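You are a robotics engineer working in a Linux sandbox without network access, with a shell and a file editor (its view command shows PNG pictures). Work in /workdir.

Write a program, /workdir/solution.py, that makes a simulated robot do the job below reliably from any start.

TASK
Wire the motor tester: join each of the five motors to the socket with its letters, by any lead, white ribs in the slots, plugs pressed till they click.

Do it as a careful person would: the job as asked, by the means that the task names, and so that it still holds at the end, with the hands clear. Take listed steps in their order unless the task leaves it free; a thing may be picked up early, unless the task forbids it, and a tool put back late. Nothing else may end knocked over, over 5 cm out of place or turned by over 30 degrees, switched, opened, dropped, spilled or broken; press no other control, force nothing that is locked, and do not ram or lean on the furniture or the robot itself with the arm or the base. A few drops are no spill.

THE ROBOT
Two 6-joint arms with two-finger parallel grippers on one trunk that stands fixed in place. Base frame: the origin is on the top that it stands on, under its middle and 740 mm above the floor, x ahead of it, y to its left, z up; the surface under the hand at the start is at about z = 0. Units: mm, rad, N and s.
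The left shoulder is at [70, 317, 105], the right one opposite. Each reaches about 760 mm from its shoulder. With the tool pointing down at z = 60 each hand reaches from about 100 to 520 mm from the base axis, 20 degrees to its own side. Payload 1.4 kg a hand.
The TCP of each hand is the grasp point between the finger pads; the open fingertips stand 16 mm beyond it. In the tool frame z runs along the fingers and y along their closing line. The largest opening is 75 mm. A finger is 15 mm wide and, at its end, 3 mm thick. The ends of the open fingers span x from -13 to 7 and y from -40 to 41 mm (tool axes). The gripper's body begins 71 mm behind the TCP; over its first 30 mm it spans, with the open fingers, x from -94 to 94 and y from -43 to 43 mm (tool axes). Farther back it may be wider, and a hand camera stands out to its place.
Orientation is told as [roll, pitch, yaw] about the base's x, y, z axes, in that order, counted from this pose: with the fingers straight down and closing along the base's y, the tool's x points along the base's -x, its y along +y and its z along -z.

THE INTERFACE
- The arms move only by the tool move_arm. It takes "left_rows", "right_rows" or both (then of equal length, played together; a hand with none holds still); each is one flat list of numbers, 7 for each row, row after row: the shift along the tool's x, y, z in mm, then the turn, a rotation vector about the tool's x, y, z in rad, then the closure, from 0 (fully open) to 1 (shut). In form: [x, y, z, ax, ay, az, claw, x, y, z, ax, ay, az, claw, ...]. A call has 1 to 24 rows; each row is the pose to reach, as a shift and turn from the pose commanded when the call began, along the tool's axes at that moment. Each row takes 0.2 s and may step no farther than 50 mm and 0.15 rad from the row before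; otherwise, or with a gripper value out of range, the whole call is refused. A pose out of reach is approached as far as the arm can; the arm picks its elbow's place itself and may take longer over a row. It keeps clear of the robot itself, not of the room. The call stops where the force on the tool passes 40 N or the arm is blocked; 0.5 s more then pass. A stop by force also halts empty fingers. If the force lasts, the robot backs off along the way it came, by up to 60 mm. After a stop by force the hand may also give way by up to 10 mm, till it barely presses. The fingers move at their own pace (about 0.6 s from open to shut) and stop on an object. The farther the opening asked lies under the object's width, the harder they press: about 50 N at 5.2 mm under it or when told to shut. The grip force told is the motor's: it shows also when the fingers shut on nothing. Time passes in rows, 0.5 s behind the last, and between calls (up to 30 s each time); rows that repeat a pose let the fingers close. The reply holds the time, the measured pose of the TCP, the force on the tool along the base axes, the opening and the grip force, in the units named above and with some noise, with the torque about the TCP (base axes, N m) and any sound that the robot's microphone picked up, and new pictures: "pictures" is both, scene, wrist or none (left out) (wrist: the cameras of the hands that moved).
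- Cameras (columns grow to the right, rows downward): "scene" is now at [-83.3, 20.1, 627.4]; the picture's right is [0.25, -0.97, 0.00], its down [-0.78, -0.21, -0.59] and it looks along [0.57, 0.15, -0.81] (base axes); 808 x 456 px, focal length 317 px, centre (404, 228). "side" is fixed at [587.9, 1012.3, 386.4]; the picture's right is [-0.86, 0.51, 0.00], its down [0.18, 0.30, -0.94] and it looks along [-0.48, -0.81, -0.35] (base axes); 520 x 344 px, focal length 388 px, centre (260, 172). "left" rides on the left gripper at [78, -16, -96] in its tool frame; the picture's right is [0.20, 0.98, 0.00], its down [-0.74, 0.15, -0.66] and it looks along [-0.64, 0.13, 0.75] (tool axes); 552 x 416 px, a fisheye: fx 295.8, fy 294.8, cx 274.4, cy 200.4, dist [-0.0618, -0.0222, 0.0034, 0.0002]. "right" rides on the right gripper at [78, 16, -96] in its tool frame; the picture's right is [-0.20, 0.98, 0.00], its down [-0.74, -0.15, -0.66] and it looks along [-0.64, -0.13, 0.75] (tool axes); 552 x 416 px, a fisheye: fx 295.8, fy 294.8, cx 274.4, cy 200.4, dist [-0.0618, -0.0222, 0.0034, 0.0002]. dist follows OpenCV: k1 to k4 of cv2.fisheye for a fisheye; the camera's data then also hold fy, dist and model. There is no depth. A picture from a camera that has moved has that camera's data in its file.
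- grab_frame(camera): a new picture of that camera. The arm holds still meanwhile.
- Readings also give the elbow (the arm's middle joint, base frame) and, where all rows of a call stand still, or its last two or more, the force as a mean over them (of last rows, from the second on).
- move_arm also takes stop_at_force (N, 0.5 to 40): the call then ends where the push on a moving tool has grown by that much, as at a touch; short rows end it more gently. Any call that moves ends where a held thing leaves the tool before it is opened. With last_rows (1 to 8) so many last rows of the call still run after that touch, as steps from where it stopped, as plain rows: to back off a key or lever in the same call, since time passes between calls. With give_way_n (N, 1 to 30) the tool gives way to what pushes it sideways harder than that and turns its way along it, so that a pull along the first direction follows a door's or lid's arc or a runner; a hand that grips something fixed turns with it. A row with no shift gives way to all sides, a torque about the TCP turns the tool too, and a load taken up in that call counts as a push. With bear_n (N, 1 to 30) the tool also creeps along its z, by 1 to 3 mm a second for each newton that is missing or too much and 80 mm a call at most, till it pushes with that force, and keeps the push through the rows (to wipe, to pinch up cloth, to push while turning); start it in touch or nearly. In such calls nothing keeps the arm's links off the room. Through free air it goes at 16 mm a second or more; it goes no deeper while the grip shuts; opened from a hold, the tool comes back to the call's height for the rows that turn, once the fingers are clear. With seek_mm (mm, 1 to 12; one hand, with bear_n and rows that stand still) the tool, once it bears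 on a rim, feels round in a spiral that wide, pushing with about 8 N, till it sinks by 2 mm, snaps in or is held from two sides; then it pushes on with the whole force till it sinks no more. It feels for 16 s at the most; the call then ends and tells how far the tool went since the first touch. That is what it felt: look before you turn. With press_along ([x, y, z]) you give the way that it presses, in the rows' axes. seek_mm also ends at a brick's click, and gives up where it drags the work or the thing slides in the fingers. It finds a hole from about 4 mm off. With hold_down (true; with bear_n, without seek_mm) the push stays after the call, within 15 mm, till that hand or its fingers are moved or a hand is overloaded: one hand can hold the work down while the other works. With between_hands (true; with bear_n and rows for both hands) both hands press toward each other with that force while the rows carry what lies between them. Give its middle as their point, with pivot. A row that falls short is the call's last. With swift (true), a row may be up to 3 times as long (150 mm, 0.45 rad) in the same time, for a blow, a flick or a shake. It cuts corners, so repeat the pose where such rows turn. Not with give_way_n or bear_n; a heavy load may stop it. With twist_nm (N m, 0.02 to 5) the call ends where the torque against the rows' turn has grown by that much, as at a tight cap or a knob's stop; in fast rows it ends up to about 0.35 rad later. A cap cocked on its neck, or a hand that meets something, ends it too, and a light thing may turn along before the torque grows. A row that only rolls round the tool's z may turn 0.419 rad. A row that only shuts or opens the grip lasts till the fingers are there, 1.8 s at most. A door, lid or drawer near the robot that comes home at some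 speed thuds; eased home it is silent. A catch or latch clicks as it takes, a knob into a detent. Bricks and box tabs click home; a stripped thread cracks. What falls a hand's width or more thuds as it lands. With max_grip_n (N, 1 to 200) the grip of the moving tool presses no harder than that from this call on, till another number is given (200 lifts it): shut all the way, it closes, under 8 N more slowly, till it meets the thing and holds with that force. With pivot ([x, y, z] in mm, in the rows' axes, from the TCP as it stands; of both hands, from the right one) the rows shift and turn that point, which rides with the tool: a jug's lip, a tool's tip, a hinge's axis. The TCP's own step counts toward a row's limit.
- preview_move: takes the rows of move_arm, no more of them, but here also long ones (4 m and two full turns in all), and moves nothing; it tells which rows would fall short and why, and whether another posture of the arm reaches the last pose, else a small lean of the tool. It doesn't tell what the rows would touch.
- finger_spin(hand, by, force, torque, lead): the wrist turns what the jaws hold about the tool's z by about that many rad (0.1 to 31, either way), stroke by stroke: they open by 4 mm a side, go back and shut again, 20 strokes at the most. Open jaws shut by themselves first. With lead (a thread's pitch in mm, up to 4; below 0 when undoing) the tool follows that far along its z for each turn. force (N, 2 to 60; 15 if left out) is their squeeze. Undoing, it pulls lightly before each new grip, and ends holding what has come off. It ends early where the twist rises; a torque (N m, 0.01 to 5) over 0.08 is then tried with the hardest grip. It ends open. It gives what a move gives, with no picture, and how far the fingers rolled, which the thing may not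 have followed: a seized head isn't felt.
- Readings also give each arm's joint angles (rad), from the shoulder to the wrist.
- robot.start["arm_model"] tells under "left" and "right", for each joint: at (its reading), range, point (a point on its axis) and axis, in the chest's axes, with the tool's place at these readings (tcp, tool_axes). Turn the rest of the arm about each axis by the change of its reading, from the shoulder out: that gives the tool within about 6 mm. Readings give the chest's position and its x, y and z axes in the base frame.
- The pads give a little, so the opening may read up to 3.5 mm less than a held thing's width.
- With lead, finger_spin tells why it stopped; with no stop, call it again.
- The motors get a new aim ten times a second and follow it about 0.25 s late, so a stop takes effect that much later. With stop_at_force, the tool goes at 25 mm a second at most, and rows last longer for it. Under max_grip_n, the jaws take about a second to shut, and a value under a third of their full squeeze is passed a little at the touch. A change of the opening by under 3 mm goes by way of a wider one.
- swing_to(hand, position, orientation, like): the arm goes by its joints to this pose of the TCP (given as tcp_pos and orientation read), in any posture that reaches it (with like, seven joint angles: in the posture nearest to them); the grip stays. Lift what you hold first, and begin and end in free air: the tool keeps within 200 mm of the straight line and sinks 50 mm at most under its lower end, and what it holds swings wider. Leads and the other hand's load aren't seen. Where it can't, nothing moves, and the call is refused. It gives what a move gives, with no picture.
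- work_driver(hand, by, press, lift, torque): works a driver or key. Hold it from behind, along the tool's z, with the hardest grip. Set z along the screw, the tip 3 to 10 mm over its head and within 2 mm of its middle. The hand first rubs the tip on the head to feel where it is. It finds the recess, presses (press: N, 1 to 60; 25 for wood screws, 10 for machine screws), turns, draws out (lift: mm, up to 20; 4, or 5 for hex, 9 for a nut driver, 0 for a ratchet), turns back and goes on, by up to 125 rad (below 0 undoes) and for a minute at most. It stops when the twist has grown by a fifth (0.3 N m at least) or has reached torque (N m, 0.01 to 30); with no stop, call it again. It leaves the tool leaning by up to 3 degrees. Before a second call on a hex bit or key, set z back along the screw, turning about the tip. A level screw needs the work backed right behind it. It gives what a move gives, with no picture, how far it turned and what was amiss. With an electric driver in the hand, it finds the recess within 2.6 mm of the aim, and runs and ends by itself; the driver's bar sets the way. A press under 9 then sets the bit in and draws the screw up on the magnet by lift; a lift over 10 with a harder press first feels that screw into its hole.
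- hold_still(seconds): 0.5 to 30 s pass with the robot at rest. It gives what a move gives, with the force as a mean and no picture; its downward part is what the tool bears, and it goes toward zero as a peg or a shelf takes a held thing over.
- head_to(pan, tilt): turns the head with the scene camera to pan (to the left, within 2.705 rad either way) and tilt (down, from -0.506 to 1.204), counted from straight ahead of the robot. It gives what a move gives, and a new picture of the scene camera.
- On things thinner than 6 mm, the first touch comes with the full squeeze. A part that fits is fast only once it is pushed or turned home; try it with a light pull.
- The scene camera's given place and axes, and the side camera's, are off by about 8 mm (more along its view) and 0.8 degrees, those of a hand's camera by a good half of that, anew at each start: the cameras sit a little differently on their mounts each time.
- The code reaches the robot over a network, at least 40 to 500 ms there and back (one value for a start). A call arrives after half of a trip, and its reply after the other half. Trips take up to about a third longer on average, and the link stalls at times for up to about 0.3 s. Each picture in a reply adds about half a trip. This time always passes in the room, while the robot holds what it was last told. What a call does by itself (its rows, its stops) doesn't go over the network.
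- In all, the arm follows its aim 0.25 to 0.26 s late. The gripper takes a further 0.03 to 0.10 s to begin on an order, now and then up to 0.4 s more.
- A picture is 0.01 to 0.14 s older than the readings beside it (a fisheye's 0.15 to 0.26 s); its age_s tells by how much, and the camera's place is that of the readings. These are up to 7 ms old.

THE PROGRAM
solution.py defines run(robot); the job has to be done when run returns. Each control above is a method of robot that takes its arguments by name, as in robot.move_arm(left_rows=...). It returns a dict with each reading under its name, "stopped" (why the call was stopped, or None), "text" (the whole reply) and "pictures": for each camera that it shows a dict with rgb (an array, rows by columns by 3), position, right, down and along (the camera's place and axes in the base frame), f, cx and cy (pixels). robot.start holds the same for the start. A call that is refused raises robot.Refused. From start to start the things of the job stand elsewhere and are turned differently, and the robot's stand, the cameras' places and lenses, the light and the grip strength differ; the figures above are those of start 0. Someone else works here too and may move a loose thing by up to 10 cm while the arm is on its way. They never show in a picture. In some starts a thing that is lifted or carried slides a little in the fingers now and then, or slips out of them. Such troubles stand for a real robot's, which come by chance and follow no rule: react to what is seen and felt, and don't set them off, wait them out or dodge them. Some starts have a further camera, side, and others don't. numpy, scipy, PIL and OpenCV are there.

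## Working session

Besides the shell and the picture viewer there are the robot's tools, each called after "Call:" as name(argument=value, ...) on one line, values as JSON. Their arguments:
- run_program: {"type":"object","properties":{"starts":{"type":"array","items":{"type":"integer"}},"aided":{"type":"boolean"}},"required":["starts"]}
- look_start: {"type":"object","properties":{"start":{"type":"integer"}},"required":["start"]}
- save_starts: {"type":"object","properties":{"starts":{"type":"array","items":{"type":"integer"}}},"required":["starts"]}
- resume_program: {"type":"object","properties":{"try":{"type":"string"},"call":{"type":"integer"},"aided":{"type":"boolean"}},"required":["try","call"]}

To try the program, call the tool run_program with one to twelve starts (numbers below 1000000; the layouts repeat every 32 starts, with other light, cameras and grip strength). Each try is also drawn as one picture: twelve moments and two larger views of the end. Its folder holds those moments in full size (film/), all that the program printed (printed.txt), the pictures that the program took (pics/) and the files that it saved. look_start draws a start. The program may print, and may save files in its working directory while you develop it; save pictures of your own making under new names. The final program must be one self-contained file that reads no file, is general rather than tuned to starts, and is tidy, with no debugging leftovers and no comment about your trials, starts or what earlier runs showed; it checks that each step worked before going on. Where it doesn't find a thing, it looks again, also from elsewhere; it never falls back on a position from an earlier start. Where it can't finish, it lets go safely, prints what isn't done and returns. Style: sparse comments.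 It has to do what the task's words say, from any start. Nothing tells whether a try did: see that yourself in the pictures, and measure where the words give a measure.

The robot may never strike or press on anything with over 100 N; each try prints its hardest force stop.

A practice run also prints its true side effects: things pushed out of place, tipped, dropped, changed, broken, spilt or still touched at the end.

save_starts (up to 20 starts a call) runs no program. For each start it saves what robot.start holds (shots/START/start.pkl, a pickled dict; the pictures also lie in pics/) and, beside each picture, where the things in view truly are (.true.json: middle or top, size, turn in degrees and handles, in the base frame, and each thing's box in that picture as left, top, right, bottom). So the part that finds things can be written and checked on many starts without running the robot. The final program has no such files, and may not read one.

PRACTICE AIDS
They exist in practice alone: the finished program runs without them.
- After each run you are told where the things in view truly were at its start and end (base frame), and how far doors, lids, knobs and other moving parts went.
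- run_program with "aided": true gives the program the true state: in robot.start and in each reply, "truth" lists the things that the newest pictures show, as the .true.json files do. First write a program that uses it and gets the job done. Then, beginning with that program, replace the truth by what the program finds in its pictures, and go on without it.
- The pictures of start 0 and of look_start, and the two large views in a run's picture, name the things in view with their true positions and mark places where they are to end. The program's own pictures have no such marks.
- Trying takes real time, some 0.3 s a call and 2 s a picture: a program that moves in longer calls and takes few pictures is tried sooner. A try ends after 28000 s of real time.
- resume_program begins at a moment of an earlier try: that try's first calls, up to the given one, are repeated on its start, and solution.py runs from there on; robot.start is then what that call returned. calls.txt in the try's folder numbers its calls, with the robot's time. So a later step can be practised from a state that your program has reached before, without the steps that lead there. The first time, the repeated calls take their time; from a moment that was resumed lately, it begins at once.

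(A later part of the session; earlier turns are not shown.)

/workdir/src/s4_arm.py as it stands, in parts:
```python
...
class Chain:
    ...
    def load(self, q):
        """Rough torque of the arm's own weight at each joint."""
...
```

```bash
cd /workdir && sed -n 1,300p src/s6_job.py
```

```text
# ---------------------------------------------------------------- the job
LIGHT_GRIP, FIRM_GRIP = 3, 40
CLEAR_HEIGHT = 195.0
ATTEMPTS = 9
SURVEY = [((-45, 80, 150), 180), ((-45, -100, 150), 160), ((-70, -260, 140), 130), ((-70, 260, 140), 215), ((-20, 0, 130), 180)]
SEARCH = [((-10, 270, 150), 270), ((-10, -270, 150), 90), ((-110, 300, 150), 200), ((-110, -300, 150), 140), ((-45, 0, 190), 180),
          ((90, 110, 190), 200), ((90, -110, 190), 160), ((-150, 200, 150), 270), ((-150, -200, 150), 90)]
END_SOCKETS = {1: ('motor', 0), -1: ('motor', 4)}


class Failed(Exception):
    """A step did not work; the plug has to be looked for again."""


class Wiring:
    def __init__(self, robot):
        self.robot, self.marks = robot, landmarks({})
        self.seated, self.sightings, self.bench = {}, {colour: [] for colour in HUES}, None
        self.laid, self.hold = [], None
        self.arm = Arm(robot, self.find_tester())
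        self.plan = Planner(self.arm, self.seated)
        self.calibrate()

    # ---- seeing
    def find_tester(self):
        picture, (pan, tilt) = self.robot.start['pictures']['scene'], self.robot.start['head pan, tilt']
        best = search_board(picture, self.marks)
        for turn in (0.25, 0.5, -0.2):
            if best[0] > 0.7:
                break
            best = max(best, search_board(self.robot.head_to(pan=pan + turn, tilt=tilt)['pictures']['scene'], self.marks),
                       key=lambda b: b[0])
        if best[0] < 0.35:
            raise Failed('the tester is not in sight')
        return best[1]

    def visit(self, place, angle, **options):
        G = self.arm.eased(pose(leaning(heading(rad(angle)), 0), place))
        self.arm.travel(G, CLEAR_HEIGHT if self.seated else 145, look=True, **options)

    def calibrate(self):
        """Look over the tester and the leads; fit the camera's mount and the arm's errors, and read the letters."""
        arm, c, shots, fixes = self.arm, self.arm.calibration, [], []
        for place, angle in SURVEY:
            self.visit(place, angle, width=30)
            shots.append((arm.q, arm.picture))
        colours = [b for b in (bench_colour(p['rgb']) for _, p in shots) if b is not None]
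        self.bench = np.median(colours, 0)
        X, share = fit_fingers(arm.picture, np.max([p['rgb'] for _, p in shots], 0), inv(c.mount), arm.width, self.bench)
        if share > 0.5:
            c.first_mount = c.mount = inv(X)
        dbg('fingers', share, c.mount[:3, 3], self.bench)
        for k in [0, 1, 4, 2, 3] + list(range(5, 5 + len(SEARCH))):
            if k >= len(shots):
                self.visit(*SEARCH[(k - 1) % len(SEARCH)])
                shots.append((arm.q, arm.picture))
            q, picture = shots[k]
            reach, doubt = (30, (15, 0.07)) if len(fixes) < 2 else (12, (6, 0.03))
            fix = track_board(picture, inv(c.tool(q) @ c.mount), self.marks, reach, doubt)
            dbg('  cal', k, fix and fix[2], fix and untwist(inv(c.tool(q) @ c.mount) @ inv(fix[0])) * [1, 1, 1, 57, 57, 57])
            if fix and fix[2] >= 6:
                c.add(q, *fix[:2])
                fixes.append((picture, fix[0]))
            self.names = read_names(fixes) if k >= 3 and k != 4 and len(fixes) >= 3 else None
            if self.names:
                break
        else:
            raise Failed("the tester's letters can't be read")
        self.marks = landmarks(self.names)
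        for q, picture in shots:
            self.note(View(picture, c.tool(q) @ c.mount, self.bench, finger_hulls(picture, inv(c.mount), arm.width)))

    def sockets_of(self, colour):
        return [s for s, c in self.seated.items() if c == colour]

    def note(self, view):
        """Remember where loose plugs show in this view, and forget the places that it shows empty."""
        eye = view.C[:3, 3]
        for colour, places in self.sightings.items():
            taken = view.pixels(np.array([seated_pose(s)[:3, 3] + 5 * UP for s in self.sockets_of(colour)]).reshape(-1, 3))
            if len(taken) == 2:
                places.clear()
                continue
            found = [p for p in view.patches(colour) if abs(p[0]) < 300 and abs(p[1]) < 440 and p[1] > self.arm.foot[1] - 490
                     and not (norm(taken - view.pixels(p), axis=1) < 14 * view.cam['f'] / norm(p - eye)).any()]
            kept = [o for o in places if all(norm(o - p) > 24 for p in found) and not (view.shows(o) and norm(o - eye) < 330)]
            places[:] = found + kept

    def view(self, held=False):
        """The last picture, placed by the tester where that shows; with the tool's pose by the same reckoning."""
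        arm, c = self.arm, self.arm.calibration
        C = arm.tool @ c.mount
        fix = track_board(arm.picture, inv(C), self.marks, 4, (1.5, 0.008)) or track_board(arm.picture, inv(C), self.marks, 9, (4, 0.02))
        dbg('   fix', fix and fix[2], fix and untwist(inv(C) @ inv(fix[0])) * [1, 1, 1, 57, 57, 57], 'call', ncall())
        if fix and fix[2] >= 4:
            c.add(arm.q, *fix[:2])
        self.seen_tool = inv(fix[0]) @ inv(c.mount) if fix else arm.tool
        view = View(arm.picture, arm.tool @ c.mount, self.bench, finger_hulls(arm.picture, inv(c.mount), arm.width))
        if not held:
            self.note(view)
        return view

    def see_hold(self, colour, guesses):
        """How the plug sits in the fingers in the last picture."""
        arm = self.arm
        if not 10 < arm.width < 17.5:
            raise Failed(f'the fingers stand {arm.width} mm apart')
        mount = arm.calibration.mount
        view = View(arm.picture, mount, self.bench, finger_hulls(arm.picture, inv(mount), arm.width, (-1,)))
        hold, match = fit_hold(view, colour, guesses)
        if match < 0.7:
            wider = fit_hold(view, colour, guesses[0].nearby((-8, 8), (-1.0, -0.6, 0.6, 1.0)))
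            hold, match = wider if wider[1] > match + 0.03 else (hold, match)
        dbg('  held', hold.middle, round(deg(hold.swing)), hold.roll, round(match, 2), 'w', arm.width, arm.reply['left_finger_force'], truth(self, colour), true_hold(self, colour))
        snap(view, hold.pose, f'held {match:.2f}', self, colour)
        if match < 0.35:
            raise Failed('no plug shows between the fingers')
        self.hold = hold
        return hold

    def examine(self, colour, p):
        """(pose, views) of the loose plugs of this colour about p, from close by and from more sides till the rib shows."""
        arm, views, guesses = self.arm, [], []
        outward = np.sign(p[1]) if p[0] > -60 else np.sign(arm.foot[1] - p[1])
        towards = first = unit([-1, 0.3 * outward, 0]) if p[0] > -60 else unit(arm.foot - p * [1, 1, 0])
        for look in range(3):
            G = self.plan.lookout(p, towards)
            if G is None:
                break
            near = norm((G - arm.tool)[:2, 3]) < 60 and G[:3, 0] @ arm.tool[:3, 0] > 0.85 or not self.seated
            arm.travel(G, max(G[2, 3] + 30, 120) if near else CLEAR_HEIGHT, width=70, look=True)
            self.sightings[colour] = [o for o in self.sightings[colour] if norm(o - p) > 30]
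            before = list(self.sightings[colour])
            view = self.view()
            spots = [o for o in self.sightings[colour] if not any(o is b for b in before) and norm(o - p) < (45 if views else 130)]
            spots = sorted(spots, key=lambda o: norm(o - p))[:1 if views else 2]
            if not spots and not views:
                dbg('  nothing at', p, truth(self, colour))
                break
            views = [view] + views if spots else views
            found = [identify_plug(views, colour, guess_plug(view, colour, o) + guesses) for o in spots]
            for f in found:  # dbg
                P, m = f[0]  # dbg
                dbg('  plug', P[:3, 3], 'nose', P[:3, 2], 'rib', P[:3, 0], round(m, 2), [round(v.rib_evidence(colour, P), 2) for v in views], truth(self, colour)); snap(view, P, f'plug{look} {m:.2f}', self, colour)
            sure = [(f[0][0], views) for f in found if plain_to_see(views, colour, f)]
            if sure:
                return sure
            if found:
                P, match = found[0][0]
                p, guesses = P[:3, 3], distinct_axes(found[0])
            if match < 0.3:
                break
            if look == 2 and match > 0.5:
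                return [(P, views)]
            if match < 0.6:
                views, guesses = views[1:], []
            towards = rot([0, 0, -outward * rad((70, -70, 0)[look])]) @ first
        self.sightings[colour] = [o for o in self.sightings[colour] if norm(o - p) > 30]
        return []

    def find(self, colour, anchor):
        """Loose plugs of this colour: first where they were last seen, then anywhere."""
        centre = anchor if anchor is not None else np.mean(self.sightings[colour] or [np.zeros(3)], 0)
        for place in [None] + sorted(SEARCH, key=lambda s: norm((s[0] - centre)[:2])):
            if place:
                self.visit(*place, width=70)
                self.view()
            for _ in range(3):
                likely = [p for p in self.sightings[colour] if anchor is None or norm(p - anchor) < 380]
                found = likely and self.examine(colour, likely[0])
                if found:
                    return found
        raise Failed(f'no loose {colour} plug is in sight')

    def rise(self, view, socket):
        """How far (mm) the plug in this socket stands above its seat, and how well it matches."""
        P, colour = seated_pose(socket), self.seated[socket]
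        fits = [fit_plug([view], colour, lambda x: shifted(P, x + start * UP), np.zeros(3), lambda x: x * [2, 2, 0.05]) + (start,)
                for start in (0, 5)]
        x, match, start = max(fits, key=lambda f: f[1])
        dbg('  rise', socket, x + start * UP, round(match, 2), truth(self, colour)); snap(view, shifted(P, x + start * UP), f'seat {match:.2f}', self, colour)
        return x[2] + start, match

    # ---- handling
    def follow_plug(self, colour, P, afloat):
        """The pose, in the last picture, of the plug that was at P."""
        view = self.view()
        spots = [o for o in view.patches(colour) if norm(o - P[:3, 3]) < 30]

        def best(starts):
            return max((refit_plug([view], colour, S, (0.05, 0.05, 0.05, 10, 10, 14), 2.0, afloat=afloat) for S in starts),
                       key=lambda f: f[1])
        Q, match = best([P] + [slid(view, pose(P[:3, :3], o), P[2, 3]) for o in spots])
        if match < 0.8 and spots:
            turned = [pose(P[:3, :3] @ rot(sign * 0.35 * e), spots[0]) for e in np.eye(3) for sign in (1, -1)]
            Q, match = max((Q, match + 0.03), best(slid(view, S, P[2, 3] - 2) for S in turned), key=lambda f: f[1])
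        dbg('  near', Q[:3, 3], Q[:3, 2], Q[:3, 0], round(match, 2), 'gap', round(height_over_support(Q), 1), truth(self, colour))
        snap(view, Q, f'near {match:.2f}', self, colour)
        if match < 0.45:
            raise Failed('the plug is not where it was')
        return Q

    def pick(self, colour, P, views, hold):
        """Take the plug lightly, looking again on the way down, for the hand may push its lead."""
        arm, gap = self.arm, height_over_support(P)
        afloat = gap if gap > 4 and len(views) > 1 else 0.0
        heights = [36, 12]
        for look in range(6):
            grasp = self.plan.grasp_pose(P, hold.swing, hold.roll)
            if look or grasp is None:
                grasp = min([g for g in self.plan.grasps(P, [hold.roll])], default=[None] * 3,
                            key=lambda g: g[0] + 1.5 * norm(rotvec(g[1][:3, :3].T @ arm.tool[:3, :3])))[1:]
            G, hold = grasp[:2]
            if G is None or look and G[:3, 0] @ arm.tool[:3, 0] < 0.7:
                raise Failed('the plug has moved to where it cannot be taken this way')
            if not heights:
                break
            above = shifted(G, heights.pop(0) * way_out(G))
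            if look == 0:
                arm.travel(above, max(above[2, 3] + 35, arm.tool[2, 3]), width=40, look=True)
            else:
                arm.go([above], step=10, width=32, look=True)
            Q = self.follow_plug(colour, P, afloat)
            if not heights and look < 3 and norm(apply(Q, [0, 0, -14]) - apply(P, [0, 0, -14])) > 4:
                heights = [8]
            P = Q
        self.sightings[colour].insert(0, P[:3, 3])
        low = shifted(G, -1.0 * UP)
        arm.go([low], step=5, width=28, free=False)
        arm.settle(low, 1.8, free=False)
        dbg('  down', (arm.tool - G)[:3, 3], hold.middle, round(deg(hold.swing)), 'axis', G[:3, 2], arm.reply['left_contact_force'], truth(self, colour))
        if norm((arm.tool - G)[:3, 3]) > 6:
            raise Failed('something is in the way of the hand')
        arm.grip(0, max_grip_n=LIGHT_GRIP)
        if arm.width > 17.5:
            dbg('  stalled', arm.width)
            arm.go([shifted(arm.tool, 1.5 * UP)], free=False)
            arm.grip(0)
        if not 10 < arm.width < 17.5:
            raise Failed(f'the fingers closed to {arm.width} mm')
        G = arm.tool
        middle = apply(inv(G), P[:3, 3])
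        arm.go([arm.eased(shifted(G, 35 * UP))], step=12, look=True)
        self.sightings[colour] = [o for o in self.sightings[colour] if norm(o - P[:3, 3]) > 24]
        roll = hold.roll
        if abs(arm.width + 0.5 - hold.width) > 1.8:
            turned = {(roll + k) % 4: rolled(P, k * np.pi / 2) for k in (-1, 1)}
            roll = max(turned, key=lambda r: sum(v.rib_evidence(colour, turned[r]) for v in views)
                       + 0.5 * (G @ Hold(middle, hold.swing, r).pose)[:3, 0] @ P[:3, 0])
        return self.see_hold(colour, Hold(middle, hold.swing, roll).nearby())

    def stand_up(self, colour, hold, socket, anchor):
        """Turn the lightly held plug against a wall of the tester until it suits the socket."""
        arm, swings = self.arm, self.plan.swings(socket, hold.roll)
        for _ in range(3):
            if not swings or fits(hold.swing, swings):
                break
            goal = middle_swing(swings)
            pivot = self.plan.pivot(hold, goal, arm.tool[:3, 3], socket, anchor)
            if pivot is None:
                break
            wall, inward = pivot[1], pivot[1][1]
            start = shifted(self.plan.pivot_path(hold, goal, *wall)[0][0], -9 * inward + 4 * UP)
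            dbg('  pivot', round(pivot[0], 2), start[:3, 3], inward, 'goal', round(deg(goal)), deg(np.array(swings))[[0, -1]])
            near = norm((start - arm.tool)[:2, 3]) < 40 and start[:3, 0] @ arm.tool[:3, 0] > 0.8
            arm.travel(start, 0 if near else CLEAR_HEIGHT, look=True)
            self.view(held=True)
            before, hold = hold, self.see_hold(colour, hold.nearby())
            if (hold.swing - goal) * (before.swing - goal) < 0:
                continue
            poses, push = self.plan.pivot_path(hold, goal, *wall)[0], 1.2
            arm.go([shifted(poses[0], -4 * inward)] + poses, step=5, turn=0.08, forces=[0 * inward] + [push * inward] * len(poses), rest=1)
            while push < 4.5 and (poses[-1] - arm.tool)[:3, 3] @ inward > 1.2:
                dbg('  push', push, (arm.tool - poses[-1])[:3, 3], truth(self, colour))
                push += 0.8
                arm.go(poses[-1:], step=5, forces=[push * inward], rest=1)
            dbg('  wall', push, (arm.tool - poses[-1])[:3, 3], deg(rotvec(poses[-1][:3, :3].T @ arm.tool[:3, :3])), truth(self, colour))
            away = shifted(poses[-1], -7 * inward)
            arm.go([away, arm.eased(shifted(away, 35 * UP))], step=[8, 20], look=True)
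            turned = [hold.swung(goal + (hold.swing - goal) * t) for t in (0, -0.15, 0.2, 0.5)]
            hold = self.see_hold(colour, [g for h in turned for g in h.nearby(swings=())])
        return hold, swings

    def lay_down(self, colour, hold, anchor):
        arm = self.arm
        avoid = [p for c, places in self.sightings.items() if c != colour for p in places[:2]] + self.laid[-3:]
        G = self.plan.resting_place(hold, anchor, avoid)
        if G is None:
            raise Failed('no place to lay the plug')
        dbg('  lay', G[:3, 3], G[:3, 0])
        arm.travel(shifted(G, 12 * UP), CLEAR_HEIGHT)
        arm.go([G], step=6, free=False)
        self.laid.append(apply(G, hold.middle))
        self.sightings[colour].insert(0, self.laid[-1])
        self.let_go()

    def let_go(self):
        arm, self.hold = self.arm, None
        arm.grip(max(arm.width + 2, 28), max_grip_n=FIRM_GRIP)
        G = arm.tool
```

```bash
cd /workdir && sed -n 300,540p src/s6_job.py; cat lg2.py; cat dev.py
```

```text
        G = arm.tool
        arm.go([shifted(G, 25 * way_out(G)), arm.eased(shifted(G, 70 * way_out(G)))], step=[12, 25], look=True)
        return self.view()

    def press(self, poses, forces):
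        """Push the held plug through these poses; whether it clicked."""
        arm, clicks = self.arm, self.arm.clicks
        arm.go(poses, step=4, forces=np.outer(forces, -UP), rest=1)
        if arm.clicks == clicks:
            arm.go(poses[-1:], step=4, forces=[-21 * UP], rest=1)
        return arm.clicks > clicks

    def press_in(self, colour, hold, socket, swings):
        """Bring the nose into the socket along the camera's line of sight, and press till it clicks."""
        arm, rim, depth = self.arm, SOCKETS[socket], hold.middle[2]

        def tool_at(depth, sight=UP):
            swing = np.clip(hold.swing, min(swings), max(swings))
            R = SOCKET_AXES @ Hold(hold.middle, swing, hold.roll).pose[:3, :3].T
            return pose(R, rim - sight * depth / sight[2] - R @ hold.nose)

        def measure():
            self.view(held=True)
            eye = arm.calibration.mount[:3, 3]
            middle = eye + (hold.middle - eye) * (depth - eye[2]) / (hold.middle[2] - eye[2])
            return self.see_hold(colour, Hold(middle, hold.swing, hold.roll).nearby())
        sight = unit(tool_at(0)[:3, :3] @ (arm.calibration.mount[:3, 3] - hold.nose))
        arm.grip(0, max_grip_n=FIRM_GRIP)
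        hover = tool_at(-18, sight)
        if not self.sockets_of(colour):
            # The free plug is set down nearer to the robot, so that it comes to lie with its rib up.
            aside = arm.eased(shifted(hover, [-35, 15 * np.sign(rim[1]), 8]))
            arm.go(arm.route(aside, CLEAR_HEIGHT) + [aside, hover], look=True)
        else:
            arm.travel(hover, CLEAR_HEIGHT, look=True)
        for attempt in range(3):
            hold = measure()
            if min(abs(hold.swing - s) for s in swings) > rad(10):
                raise Failed('the plug has turned in the fingers')
            for _ in range(3):
                arm.go([arm.tool @ inv(self.seen_tool) @ tool_at(-7, sight)], step=6, look=True)
                hold = measure()
                eye = (self.seen_tool @ arm.calibration.mount)[:3, 3]
                d = apply(self.seen_tool, hold.nose) - eye
                miss = eye + d * (rim[2] - eye[2]) / d[2] - rim
                dbg('  miss', miss, 'nose', eye + d - rim)
                if norm(miss) < 1.3:
                    break
            local = arm.tool @ inv(self.seen_tool)
            over = sight * [1, 1, 0] / -sight[2] * 1.5
            poses = [tool_at(-1, sight), tool_at(3.5, sight), shifted(tool_at(5), over), tool_at(9), tool_at(10)]
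            clicked = self.press([local @ G for G in poses], [0, 1, 6, 11, 15])
            reached = rim[2] - apply(inv(local) @ arm.tool, hold.nose)[2]
            dbg('  pressed', clicked, apply(inv(local) @ arm.tool, hold.nose) - rim, arm.reply['left_contact_force'], truth(self, colour))
            if clicked:
                self.seated[socket] = colour
                self.sightings[colour] = [rim * [1, 1, 0] + [-15, 55 * np.sign(rim[1]), 15]]
                arm.go([arm.tool], forces=[-3 * UP], step=8)
                arm.pops += self.rise(self.let_go(), socket)[1] < 0.25
                return
            if reached < 8:
                depth -= np.clip(reached - 2, -4, 4)
            arm.go([arm.tool, local @ tool_at(-7), local @ tool_at(-18, sight)], step=8, look=True)
        raise Failed('the plug does not click')

    def take_hold(self, socket, swing):
        """Grip the plug that stands in this socket; the fingers come in from behind, under the arch of its lead."""
        arm, hold = self.arm, Hold.by_tail(swing, 0)
        G = seated_pose(socket) @ inv(hold.pose)
        arm.travel(arm.eased(shifted(G, [12, 0, 26])), CLEAR_HEIGHT, width=34, look=True)
        if self.rise(self.view(), socket)[1] < 0.25:
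            del self.seated[socket]
            raise Failed('the plug is no longer in its socket')
        local = arm.tool @ inv(self.seen_tool)
        arm.go([local @ shifted(G, 18 * UP), local @ G], step=8, width=28)
        arm.settle(local @ G, 1.5)
        hold = Hold(apply(inv(arm.tool) @ local, seated_pose(socket)[:3, 3]), swing, 0)
        arm.grip(0, max_grip_n=FIRM_GRIP)
        if not 13.5 < arm.width < 17.5:
            raise Failed(f'the fingers closed to {arm.width} mm')
        return hold

    def move(self, socket, target):
        """Pull the plug out of one socket and press it into another."""
        arm, colour = self.arm, self.seated[socket]
        here, there = self.plan.swings(socket, 0), self.plan.swings(target, 0)
        if not here or not there:
            raise Failed('the socket is out of reach')
        hold = self.take_hold(socket, middle_swing([s for s in here if fits(s, there)] or here))
        G, pops = arm.tool, arm.pops
        del self.seated[socket]
        self.hold = hold
        try:
            arm.go([shifted(G, 3 * UP), shifted(G, 14 * UP), shifted(G, 35 * UP)], step=[6, 6, 12], forces=[12 * UP, 6 * UP, 0 * UP], look=True)
        finally:
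            arm.pops = max(pops, arm.pops - 1)
        self.press_in(colour, self.see_hold(colour, hold.nearby()), target, there)

    def twisted(self, colour, P, side):
        """Whether, with this plug in the end socket on that side, the lead's other plug would hang over the tester."""
        others = [o - P[:3, 3] for o in self.sightings[colour] if 25 < norm(o - P[:3, 3]) < 150]
        return bool(others) and min(others, key=norm) @ P[:3, 1] * side < 0

    def plug_in(self, colour, socket):
        """Seat a loose plug of this colour in the socket."""
        anchor = next((SOCKETS[s] for s in self.sockets_of(colour)), None)
        found, side = self.find(colour, anchor), np.sign(SOCKETS[socket][1]) * (anchor is None)
        if all(self.twisted(colour, P, side) for P, _ in found):
            P = found[0][0]
            found += self.examine(colour, min((o for o in self.sightings[colour] if norm(o - P[:3, 3]) > 25), key=lambda o: norm(o - P[:3, 3])))
        options = [(self.plan.choose(P, socket, anchor), P, views) for P, views in found]
        options = [(choice[0] + 3 * self.twisted(colour, P, side), *choice[1:], P, views) for choice, P, views in options if choice]
        if not options:
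            raise Failed('the plug is out of reach')
        cost, planned, usable, P, views = min(options, key=lambda o: o[0])
        dbg('  grasp', round(cost, 2), round(deg(planned.swing)), planned.roll, usable)
        hold = self.pick(colour, P, views, planned)
        hold, swings = self.stand_up(colour, hold, socket, anchor)
        if not swings or not fits(hold.swing, swings):
            raise Failed('the plug is held the wrong way')
        self.press_in(colour, hold, socket, swings)

    def recover(self, colour):
        """Put down what is in the hand, and get clear."""
        try:
            if self.hold and 10 < self.arm.width < 17.5:
                anchor = next((SOCKETS[s] for s in self.sockets_of(colour)), None)
                return self.lay_down(colour, self.hold, anchor)
        except (Failed, Blocked):
            pass
        try:
            self.let_go()
        except Blocked:
            pass

    def review(self):
        """Look at all plugs that are in, and find those that were heard to come loose: they are out, or need pressing."""
        arm, seen = self.arm, {}
        loose, arm.pops = arm.pops, 0
        for y in (100, 0, -100):
            self.visit((-20, y, 185), 180, width=70)
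            view = self.view()
            for socket in self.seated:
                if abs(SOCKETS[socket][1] - y) < 80:
                    seen[socket] = max(seen.get(socket, (0, 0)), self.rise(view, socket), key=lambda f: f[1])
        for socket in sorted(seen, key=lambda s: (seen[s][1] > 0.25, -seen[s][0])):
            if seen[socket][1] < 0.25:
                del self.seated[socket]
                loose -= 1
            elif loose > 0:
                self.take_hold(socket, middle_swing(self.plan.swings(socket, 0) or [0]))
                loose -= self.press([shifted(arm.tool, -3 * UP)], [14])
                arm.go([arm.tool], forces=[-3 * UP], step=8)
                self.let_go()

    def join(self, colour, motor, box, side):
        """Take the next step toward joining the motor to the box.

        The first plug waits in the motor at the end of the row, for only there does the second come to lie in the open.
        """
        held = self.sockets_of(colour)
        ends = [s for s in (END_SOCKETS[side], END_SOCKETS[-side]) if self.seated.get(s, colour) == colour
                and norm(SOCKETS[s] - SOCKETS[box]) < LEAD_REACH]
        waiting = motor if motor in END_SOCKETS.values() or not ends else ends[0]
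        if len(held) == 2:
            self.move(*(s for s in held if s not in (motor, box)), *(s for s in (motor, box) if s not in held))
        elif held and self.setbacks >= 2:
            self.setbacks = 0
            self.move(held[0], waiting)
        else:
            self.plug_in(colour, waiting if not held else motor if box in held else box)

    def assign(self):
        """(colour, motor, box, side) for each motor: the inner ones first, with the leads that lie farthest back."""
        for place in sorted(SEARCH, key=lambda s: s[0][0]):
            if all(self.sightings.values()):
                break
            self.visit(*place)
            self.view()
        places = {colour: np.array(seen[:2] or [np.zeros(3)]) for colour, seen in self.sightings.items()}
        dbg({c: np.round(s).tolist() for c, s in self.sightings.items()}, 'foot', self.arm.foot)
        pairs = [[s for s in SOCKETS if self.names[s] == name] for name in NAMES]
        jobs = []
        for motor, box in sorted(pairs, key=lambda p: (p[0] in END_SOCKETS.values(), abs(SOCKETS[p[1]][1]), SOCKETS[p[1]][1])):
            side = int(np.sign(SOCKETS[motor if motor in END_SOCKETS.values() else box][1])) or 1
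            colour = max(places, key=lambda c: 500 * side * np.sign(places[c][0, 1]) + places[c][:, 0].max())
            if places.pop(colour)[:, 0].max() > 150 and not jobs:
                side = -side
            jobs.append((colour, motor, box, side))
        return jobs

    def wire(self):
        """Join all motors; gives the letters of those that are not joined."""
        jobs, self.setbacks, reviewed = self.assign(), 0, False
        failures = {job: 0 for job in jobs}
        while True:
            left = [job for job in jobs if set(self.sockets_of(job[0])) != set(job[1:3])]
            job = next((job for job in left if failures[job] < ATTEMPTS), None)
            dbg('==', job, self.sockets_of(job and job[0]), 't', self.arm.reply['clock'], 'call', ncall())
            if not job and reviewed and not self.arm.pops or sum(failures.values()) > 4 * ATTEMPTS:
                return [self.names[job[1]] for job in left]
            try:
                reviewed = not job or self.arm.pops > 0
                if reviewed:
                    self.review()
                else:
                    self.join(*job)
                    self.setbacks = 0
            except (Failed, Blocked) as trouble:
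                job = job or jobs[-1]
                # print(f'{self.names[job[1]]}, {job[0]} lead: {trouble}')  # restore
                dbg('  !!', trouble)
                failures[job] += 1
                self.setbacks += 1
                self.recover(job[0])

    def park(self):
        self.arm.travel(self.arm.eased(pose(leaning([-1, -1], 0), (-40, 290, 240))), 240)


def run(robot):
    try:
        job = Wiring(robot)
    except (Failed, Blocked) as trouble:
        return print('Nothing is wired:', trouble)
    try:  # dbg
        print('open', job.wire())
        job.park()
    except TimeUp: pass  # dbg
    except Exception: import traceback; dbg(traceback.format_exc()); print('CRASH')  # dbg
    finish(job)  # dbg
import sys,re
# very condensed log: lg2.py RUN START [from-time] [to-time]
L=open(f'/workdir/runs/{sys.argv[1]}_start{sys.argv[2]}/log.txt').read().split('\n'); t0=float(sys.argv[3]) if len(sys.argv)>3 else 0; t1=float(sys.argv[4]) if len(sys.argv)>4 else 1e9
def sq(s):
    s=re.sub(r'np\.float\d+','',s); s=re.sub(r' +',' ',s); s=s.replace('[ ','[').replace('. ',' ').replace('.]',']').replace(' ]',']'); s=re.sub(r'([ \[(-])0\.',r'\1.',s); return s.strip()
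def vec(s): return [float(x) for x in re.search(r'\[([^\]]*)\]',s).group(1).replace(',',' ').split()]
def nearest(l,p):
    T=re.findall(r'<\[([^\]]*)\] (y\S+ t\d+)>',l)
    if not T: return ''
    c,r=min(T,key=lambda t:sum((float(a)-b)**2 for a,b in zip(t[0].split(),p))); return '<'+' '.join(f'{float(a):.0f}' for a in c.split())+' '+r+'>'
strip=lambda l: re.sub(r' ?<[^>]*>','',l)
t=0; out=''; last=[0,0,0]; prev=''
for l in L:
    w=l.split()
    if not w or w[0] in('go','fix','cal','fingers') or l[0]=='{': continue
    k=w[0]; s=''
    if k=='==':
        t=float(re.search(r' t (\S+)',l).group(1)); s='\n'+sq(l).replace("('motor', ",'m').replace("('box', ",'b').replace("'",'').replace(')','').replace('(','').replace(',','')
    elif k=='snap': s=f'#{w[1]}' if prev in('plug',) or low else ''
    elif k in('plug','near'):
        last=vec(l); m=float(re.findall(r'\] (-?\d\.\d+)',strip(l))[0]); low=m<.7
        if k=='plug': V=re.findall(r'\[[^\]]*\]',l); s=f' | P[{last[0]:.0f} {last[1]:.0f} {last[2]:.0f}]n'+sq(V[1])+'r'+sq(V[2])+f'{m:.2f}'[1:]+nearest(l,last)
        else: s=f' n{m:.2f}'.replace('0.','.')
    elif k=='down':
        e=vec(l); s=f' down[{e[0]:.0f} {e[1]:.0f} {e[2]:.0f}]s'+re.search(r'\] (-?\d+) axis',l).group(1)+nearest(l,last)
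    elif k=='held':
        e=vec(l); r=strip(l).split(']')[1].split(); low=float(r[2])<.7; T=re.search(r'T\[([^\]]*)\]',l); T=[float(x) for x in T.group(1).split()] if T else None
        s=f' H{e[0]:.0f},{e[2]:.0f}s{r[0]}'+(f'r{r[1]}' if r[1]!='0' else '')+(f' m{r[2]}' if low else '')+(f' F{float(r[5]):.0f}' if prev in('down','stalled','wall') else '')+(f'(T{T[0]:.0f},{T[2]:.0f})' if T and prev!='miss' else '')
        if prev=='miss' or (prev=='held' and not low and not pv): s=''
    elif k=='pivot': e=vec(l); s=f' | piv[{e[0]:.0f} {e[1]:.0f}]g'+w[w.index('goal')+1]; last=e
    elif k=='push': s=' +'
    elif k=='wall': e=vec(l); s=f' wall[{e[0]:.0f} {e[1]:.0f} {e[2]:.0f}]'+nearest(l,last).split('y')[-1]
    elif k=='miss': e=vec(l); s=f' m({e[0]:.1f},{e[1]:.1f})'
    elif k=='pressed': e=vec(l); s=f' {"OK" if w[1]=="True" else "NO"}[{e[0]:.0f} {e[1]:.0f} {e[2]:.0f}]'
    elif k=='rise': r=strip(l); e=vec(r); m=float(r.split(']')[1]); low=m<.5; s=f' rise{e[2]:.0f}/{m:.2f}'
    elif k=='HEARD': s=' '+w[1].upper() if w[1]!='snap' else ''
    elif k=='grasp': s=f' | G{w[1]} s{w[2]}r{w[3]}'+('' if w[4]=='True' else ' unusable')
    else: s=' '+sq(strip(l))[:150]
    pv=k=='pivot' or (k in('snap','fix') and 'pv' in dir() and pv and prev!='held')
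    if k not in('snap','HEARD'): prev=k
    if t0<=t<=t1: out+=s
print(out)
import glob,json,pickle,sys,time
for f in sorted(glob.glob('/workdir/src/s[0-9]*.py'))+['/workdir/src/dbg.py']: exec(compile(open(f).read(),f,'exec'))
def load(p):
    p=p.replace('.png','')
    c=json.load(open(p+'.json')); c['rgb']=cv2.cvtColor(cv2.imread(p+'.png'),cv2.COLOR_BGR2RGB); return c
def mosaic(ims,n,out='/workdir/v/a.png'):
    h=max(i.shape[0] for i in ims); w=max(i.shape[1] for i in ims); M=np.zeros(((len(ims)+n-1)//n*h,n*w,3),np.uint8)
    for k,i in enumerate(ims):
        if i.ndim==2: i=cv2.cvtColor(i,cv2.COLOR_GRAY2BGR)
        M[k//n*h:k//n*h+i.shape[0],k%n*w:k%n*w+i.shape[1]]=i
    cv2.imwrite(out,M)
def draw(v,P,r=45,s=4,text='',parts=None):
    m=v.pixels(P[:3,3]).round().astype(int); im=cv2.copyMakeBorder(v.cam['rgb'][...,::-1],r,r,r,r,0); m=np.clip(m,0,np.array(v.cam['rgb'].shape[1::-1])-1)
    t=cv2.resize(im[m[1]:m[1]+2*r,m[0]:m[0]+2*r],None,fx=s,fy=s,interpolation=cv2.INTER_CUBIC); X=v.X@P
    for V in parts or PLUG+[RELIEF]+[RIB]*int(-X[:3,0]@X[:3,3]>0):
        h=hull(v.cam,apply(X,V)); cv2.polylines(t,[np.int32(((h[1]-m+r+.5)*s-.5)*16)],True,(0,255,255),1,cv2.LINE_AA,4)
    cv2.putText(t,text,(3,14),0,.5,(255,255,255),1); return t
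def dbg(*a): print(*a)
class Fake:
    class Refused(Exception): pass
    def __init__(s,k): s.start=pickle.load(open(f'/workdir/shots/{k}/start.pkl','rb'))
    def swing_to(s,**a): return s.start
def fake(k):
    B=pickle.load(open('/workdir/boards.pkl','rb'))[k]; B=B[-1] if isinstance(B,tuple) else B
    arm=Arm(Fake(k),B); return arm,Planner(arm,{}),B
def true_plugs(k,B):
    out={}
    for f in glob.glob(f'/workdir/shots/{k}/pics/*.true.json'):
        for t in json.load(open(f))['things']:
            if t['name'].endswith('lead plug'):
                y=rad(t['yaw']); out[(t['name'].split()[0],tuple(t['centre']))]=inv(B)@pose(axes(UP,[np.sin(y),-np.cos(y),0]),np.array(t['centre'])+[0,0,.3])
    return out
def mkview(d,C=None):
    cam=dict(d['cam'],rgb=cv2.imdecode(d['png'],1)); return View(cam,d['C'] if C is None else C,d['bench'],d['hidden'])
def perr(P,T):
    c,yaw,tilt=min(T,key=lambda t:norm(t[0]-P[:3,3])); w=-P[:3,1]; y=rad(yaw)
    return P[:3,3]-c, deg(np.arccos(-P[2,2]))-tilt, deg(np.arcsin(np.clip(w@[-np.sin(y),np.cos(y),0],-1,1))), w@[np.cos(y),np.sin(y),0]
def records(run,start):
    out=[]; f=open(f'/workdir/runs/{run}_start{start}/views.pkl','rb')
    while True:
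        try: out.append(pickle.load(f))
        except EOFError: break
    pics=sorted(glob.glob(f'/workdir/runs/{run}_start{start}/pics/*_left.json')); pos=np.array([json.load(open(p))['position'] for p in pics])
    B=pickle.load(open('/workdir/boards.pkl','rb'))[start%32]; B=B[-1] if isinstance(B,tuple) else B
    O=np.r_[np.round((B[:2,3]-[297,270])/50)*50+[297,270],0]
    for d in out:
        k=np.argmin(norm(pos-d['cam']['position'],axis=1)); d['pic']=pics[k][:-5]+'.png'
        tj=pics[k][:-5]+'.true.json'
        d['O']=O
    return out
def rview(d,C=None):
    cam=dict(d['cam'],rgb=cv2.cvtColor(cv2.imread(d['pic']),cv2.COLOR_BGR2RGB)); return View(cam,d['C'] if C is None else C,d['bench'],d['hidden'])
```

```bash
cd /workdir && for s in 0 1 3 5 9 14 22 26; do echo "-- $s"; python3 lg2.py 025 $s | grep -o 'down[^|]*| piv[^|]*' | sed 's/<[^>]*>//' | cut -c1-190; done
```

```text
-- 0
down[-0 -0 2]s80 H10,17s71 F6(T12,16) | piv[64 190]g2 H7,20s57(T13,14) + wall[2 0 2]0 t9> H-7,25s5 F4(T-5,25) m(0.3,0.2) OK[0 1 -11] rise1/0.79
down[0 -0 -0]s65 H10,14s58 F6(T12,12) | piv[-46 160]g2 H10,15s58(T12,12) wall[-0 -2 -1]0 t8> H-4,21s12 F2(T-8,27) m(0.4,-0.1) OK[-4 -1 -5] rise3/0.82
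down[0 0 0]s90 H16,12s89 F6(T15,11) | piv[-47 -169]g6 H16,6s115 m0.63(T16,11)#36 + wall[-0 -1 -1]-180 t99> H12,15s85 F5(T15,7) 
down[2 -2 4]s65 H15,15s59r3 F21(T11,26) | piv[-86 -167]g2 H15,16s58r3(T11,26) + + + + + wall[2 -11 -0]-91 t41> H11,19s35r3 F20(T8,27) 
down[1 -2 2]s65 H13,17s56 F6(T13,18) | piv[-47 -162]g6 H10,19s46(T13,18) + wall[-0 -0 0]180 t10> H1,23s8 F4(T-3,28) m(0.4,0.8) OK[-3 -1 -7] rise2/0.70
-- 1
down[1 -0 0]s75 H11,16s61 F6(T14,16) | piv[63 190]g2 H11,17s63(T14,15) + + wall[-2 -4 1]0 t1> H-5,24s2 F5(T-4,25) m(-1.5,-1.7) m(1.3,-0.1) m(-0.7,0.5) OK[2 0 -10] rise0/0.73
down[-0 -0 -1]s65 H12,10s56 F6(T14,9) | piv[-47 163]g-2 H12,10s60(T14,7) + + + wall[-4 -7 0]0 t2> H-8,15s-6 F4(T-12,23) m(0.5,0.0) OK[-2 -1 -5] rise-1/0.77
down[-1 0 1]s70 H10,16s69 F5(T10,16) | piv[63 -190]g2 H10,16s71(T10,16) + + wall[-3 4 2]180 t3> H-7,24s0 F5(T-8,26) m(0.3,1.5) m(-2.1,1.2) m(1.5,0.9) NO[-3 0 -5] H-4,22s1(T-7,26) m(-0.5,-0.7
-- 3
down[-0 0 3]s65 H8,18s62 F3(T6,18) | piv[64 187]g2 H8,18s60 m0.62(T9,17)#5 short 2.532013814464783 stopped in row 19 (left hand): the held thing left the tool; the commanded pose is now the 
down[0 1 -0]s65 H13,13s56r1 m0.51 F6(T13,13)#12 | piv[64 194]g2 H13,14s54r1(T14,12) + + + wall[1 -2 0]-90 t9> H0,18s5r1 F6(T-1,20) m(1.6,-1.8) m(-0.8,-1.4) m(-0.7,0.8) OK[-1 0 -9] rise-1/0.7
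down[-1 -0 2]s90 H15,5s121 F7(T16,12) | piv[65 -198]g2 H12,2s139 m0.58(T16,11)#72 + + + + wall[-1 11 1]-179 t3> H-12,26s-19 m0.53 F6(T-11,20)#73 
down[0 -1 1]s-65 H-12,15s-64r3 m0.49 F2(T-13,15)#105 | piv[-138 -121]g2 H-12,14s-65r3(T-12,14) wall[-0 0 0]0 t3> H3,21s-4r3 F2(T4,22) m(-0.7,1.9) m(-0.4,0.1) NO[-7 -3 -4] H5,20s-7r3(T2,21) m
-- 5
down[0 -0 1]s85 H14,14s83 F7(T14,14) | piv[63 195]g2 H15,12s95(T15,13) + + + wall[-1 -5 -2]0 t0> H-6,26s1 F6(T-5,25) m(-0.5,-0.2) OK[3 1 -12] rise-0/0.77
down[-1 -2 -2]s-70 H-16,11s-71r3 F2(T-17,12) | piv[-140 123]g2 H-17,11s-72r3(T-18,12) wall[1 2 -0]0 t11> H4,20s-11r3 F2(T4,22) short 30.742749104878122 None [-30.6 48.7 183.6] !! out of reac
down[0 -0 2]s75 H13,10s96r3 F6(T13,13) | piv[-89 169]g2 H13,4s124r3(T13,11) wall[-2 -10 1]-93 t106> H5,19s66r3 F6(T12,7) 
down[1 3 2]s-50 H-8,18s-49r3 m0.45 F6(T-8,19)#87 | piv[-126 122]g2 H-7,15s-66r3 m0.67(T-9,15)#88 wall[6 16 -2]-17 t75> H-4,12s-64r3 m0.63 F7(T-7,14)#89 
-- 9
down[-0 -2 3]s80 H11,16s78 F7(T12,17) | piv[63 191]g2 H13,10s107(T14,15) + wall[0 -3 -0]0 t1> H-9,28s-1 F6(T-6,28) m(-0.9,-0.5) OK[1 1 -13] rise-0/0.77
down[0 -0 -0]s70 H12,12s65 F6(T14,11) | piv[-47 164]g-2 H11,15s50(T16,12) + + wall[0 -3 -1]0 t8> H-6,19s0 F5(T-8,23) m(-0.8,-0.0) OK[-3 0 -7] rise1/0.80
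down[1 -1 1]s85 H14,12s90 F7(T13,12) | piv[-47 -168]g2 H15,7s110 m0.69(T15,12)#31 + + + + + wall[-2 -2 2]180 t52> H-2,24s-26 m0.47 F5(T-8,16)#32 
down[-0 2 2]s-100 H-20,9s-92r1 F3(T-20,8) | piv[-145 -122]g-10 H-21,9s-92r1(T-20,8) + + + + wall[5 1 -1]179 t60> H-8,22s-6r1 m0.62 F3(T5,12)#55 H-7,22s-8r1 m0.63(T5,12)#56 H0,22s13r1 m0.63(T
down[1 1 2]s65 H11,16s56r1 m0.51 F4(T10,16)#66 | piv[-87 -163]g-10 H10,17s53r1(T12,16) + wall[1 1 1]90 t19> H-3,18s-26r1 m0.38 F3(T-11,26)#68 H-7,18s-31r1 m0.4(T-12,24)#69 H-4,20s-15r1 m0.51
down[1 -0 5]s80 H13,15s72r1 m0.64 F7(T13,14)#85 | piv[-46 -167]g-10 H8,19s53r1(T14,13) + + wall[-1 5 3]76 t17> !! the fingers stand 8.0 mm apart
down[2 -1 3]s65 H9,15s69r1 F2(T10,11) | piv[-47 -163]g-10 H5,19s46r1(T11,11) + + + + + wall[1 -6 -0]96 t82> H-11,22s-4r1 m0.31 F5(T-10,13)#94 !! no plug shows between the fingers lay [-128.6
-- 14
down[1 1 1]s70 H12,17s67 F7(T12,17) | piv[64 192]g2 H12,17s67(T13,16) + + wall[-1 0 2]0 t10> H-4,25s6 F6(T-4,26) m(4.0,-1.1) m(-1.2,-0.5) OK[0 -0 -10] rise4/0.78
down[-0 -0 0]s90 H16,10s95 F7(T16,11) | piv[63 -199]g2 H16,5s114(T15,10) + + + + + wall[0 -16 -0]180 t69> H10,16s74 m0.5 F6(T10,13)#65 
down[-1 0 -3]s70 H7,13s56 F6(T11,11) | piv[-49 -158]g2 H6,14s51(T10,11) + + + + wall[-4 17 2]-117 t69> short 48.231127487786495 stopped in row 1 (left hand): the held thing left the tool; th
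down[-1 0 -1]s100 H12,8s103r3 F7(T14,9) | piv[-47 -169]g2 H9,1s137r3(T13,8) + wall[-2 6 2]92 t102> H5,17s73r3 F5(T13,3) 
-- 22
down[-1 0 2]s80 H13,14s76 F5(T12,15) | piv[64 194]g2 H9,19s57(T16,15) + wall[0 -2 2]0 t3> H-5,23s0 F5(T-5,27) m(-0.2,-0.2) OK[-1 0 -9] rise8/0.79
down[-1 -4 2]s-85 H-20,14s-77r1 F6(T-19,13) | piv[-143 -24]g2 short 157.04204052741284 None [-42.6 -143.4 33] !! out of reach lay [-37.8 -295.4 17.5] [.9 .2 -.2]
down[1 -2 2]s75 H12,16s68r3 F6(T15,15) | piv[-47 -165]g2 H9,19s54r3(T13,14) + wall[-1 2 1]-90 t5> H-6,23s2r3 F4(T-7,26) m(-0.8,1.4) m(-0.9,0.2) OK[-1 -0 -9] rise2/0.80
down[-0 -1 1]s70 H11,17s68 F6(T12,17) | piv[-48 -162]g2 H11,18s63 m0.35(T12,15)#50 !! no plug shows between the fingers lay [-35.6 -226.6 18.2] [.8 .4 .4]
down[-0 -0 1]s65 H11,14s66 F6(T10,15) | piv[-48 -162]g2 H10,13s67 m0.43(T11,15)#60 + wall[0 0 1]-180 t1> H-6,20s0 F4(T-6,25) m(-0.9,0.5) OK[-0 -0 -8] rise2/0.62
down[1 0 1]s105 H19,8s104r3 F6(T22,5) | piv[-46 -175]g2 H16,-0s143r3 m0.54(T21,6)#74 + + + wall[-1 -1 -0]-91 t59> H-6,25s-8r3 m0.57 F4(T-1,12)#75 H-1,24s-23r3 m0.42(T-3,11)#76 H-1,25s-24r3 m
-- 26
down[-1 -1 2]s85 H14,15s84 F7(T14,14) | piv[64 195]g2 H14,15s83(T16,13) + + + wall[0 -5 1]0 t1> H-6,26s-3 F5(T-6,28) m(-0.4,-1.5) m(1.2,-0.4) m(-0.6,-0.4) OK[-4 -1 -13] rise-4/0.62
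down[-2 -1 -2]s80 H13,10s66r1 F7(T13,10) | piv[-46 167]g2 H9,13s54r1(T13,9) + + + + + wall[0 -0 1]-90 t56> H-9,17s-7r1 F5(T-8,9) m(0.4,3.2) m(-1.7,2.0) m(-0.1,7.7) NO[-4 1 -9] H-12,17s58r1(T
down[-0 -0 -0]s70 H10,14s60r1 F7(T12,12) | piv[-46 163]g2 H10,15s58r1(T13,11) + + + short 11.478881891169143 stopped in row 2 (left hand): the held thing left the tool; the commanded pose is
down[1 0 -1]s65 H10,14s57r1 F8(T12,14) | piv[-47 163]g2 H10,14s56r1(T12,12) + + + + wall[-0 -3 2]-90 t16> H-5,19s2r1 F6(T-9,24) m(-0.7,-1.0) OK[-1 -3 -7] rise4/0.77
down[1 0 1]s90 H15,11s95 F4(T13,12) | piv[-46 -169]g2 H13,3s131 m0.67(T14,12)#58 wall[-1 -1 -1]180 t102> H12,15s90 F4(T13,8) 
down[0 -1 2]s65 H9,17s61 m0.56 F8(T9,17)#68 | piv[-47 -159]g2 H6,20s46 m0.4(T10,17)#69 + + wall[-0 4 -2]180 t1> H-8,23s-3 F6(T-9,25) m(-3.4,1.5) m(4.1,1.6) m(2.2,-0.3) OK[0 0 -12] rise1/0.59
```

```bash
cd /workdir && cat snaps.py full.py b.sh; python3 - <<'E'
import pickle,numpy as np
s=pickle.load(open('shots/0/start.pkl','rb'))
print(np.round(s['arm_model']['left']['range'],2))
E
ls runs/025_start0 | head -20; ls runs/025_start0/pics | wc -l; head -30 runs/025_start0/calls.txt | cut -c1-150
```

```text
import sys,glob,cv2,numpy as np
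run=glob.glob(f'runs/{sys.argv[1]}*')[0]; ids=[]
for p in sys.argv[2].split(','):
    a=p.split('-'); ids+=list(range(int(a[0]),int(a[-1])+1))
ims=[cv2.imread(f'{run}/snap{i:03d}.jpg') for i in ids]; n=int(sys.argv[3]) if len(sys.argv)>3 else 7
h,w=ims[0].shape[:2]; M=np.zeros(((len(ims)+n-1)//n*h,n*w,3),np.uint8)
for k,i in enumerate(ims): M[k//n*h:k//n*h+h,k%n*w:k%n*w+w]=i
cv2.imwrite('v/a.png',M)
from dev import *
# full.py RUN start:snap ... -> v/a.png (whole wrist pictures)
ims=[]
for a in sys.argv[2:]:
    s,n=a.split(':'); d=records(sys.argv[1],int(s))[int(n)]; im=cv2.imread(d['pic']); im=(255*(im/255.)**.75).astype(np.uint8); cv2.putText(im,a,(4,16),0,.6,(0,0,255),2); ims.append(im)
mosaic(ims,3 if len(ims)>4 else 2)
#!/bin/bash
# dev build: parts + debug helpers + stdin
cd /workdir; cat src/s[0-9]*.py src/dbg.py - > solution.py
[[-2.58  3.02]
 [-1.54  2.06]
 [ 0.    0.  ]
 [ 0.03  3.05]
 [-1.54  1.54]
 [ 0.03  3.11]
 [-2.06  2.06]]
calls.txt
film
film.png
log.txt
pics
printed.txt
snap000.jpg
snap001.jpg
snap002.jpg
snap003.jpg
snap004.jpg
snap005.jpg
snap006.jpg
snap007.jpg
snap008.jpg
snap009.jpg
snap010.jpg
snap011.jpg
snap012.jpg
snap013.jpg
238
1 1.4 s swing_to
2 4.5 s move_arm
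3 7.3 s move_arm
4 10.1 s move_arm
5 15.8 s move_arm
6 19.4 s move_arm
7 25.1 s move_arm
8 30.9 s move_arm
9 33.6 s move_arm
10 39.8 s move_arm
11 46.8 s move_arm
12 47.7 s move_arm
13 49.8 s move_arm
14 51.7 s move_arm
15 52.6 s move_arm
16 53.7 s move_arm
17 56.3 s move_arm
18 58.2 s move_arm
19 63.3 s move_arm
20 67.7 s move_arm
21 69.0 s move_arm
22 71.3 s move_arm
23 72.9 s move_arm
24 78.5 s move_arm
25 79.6 s move_arm
26 81.6 s move_arm
27 85.7 s move_arm
28 87.2 s move_arm
29 88.3 s move_arm
30 90.6 s move_arm
```

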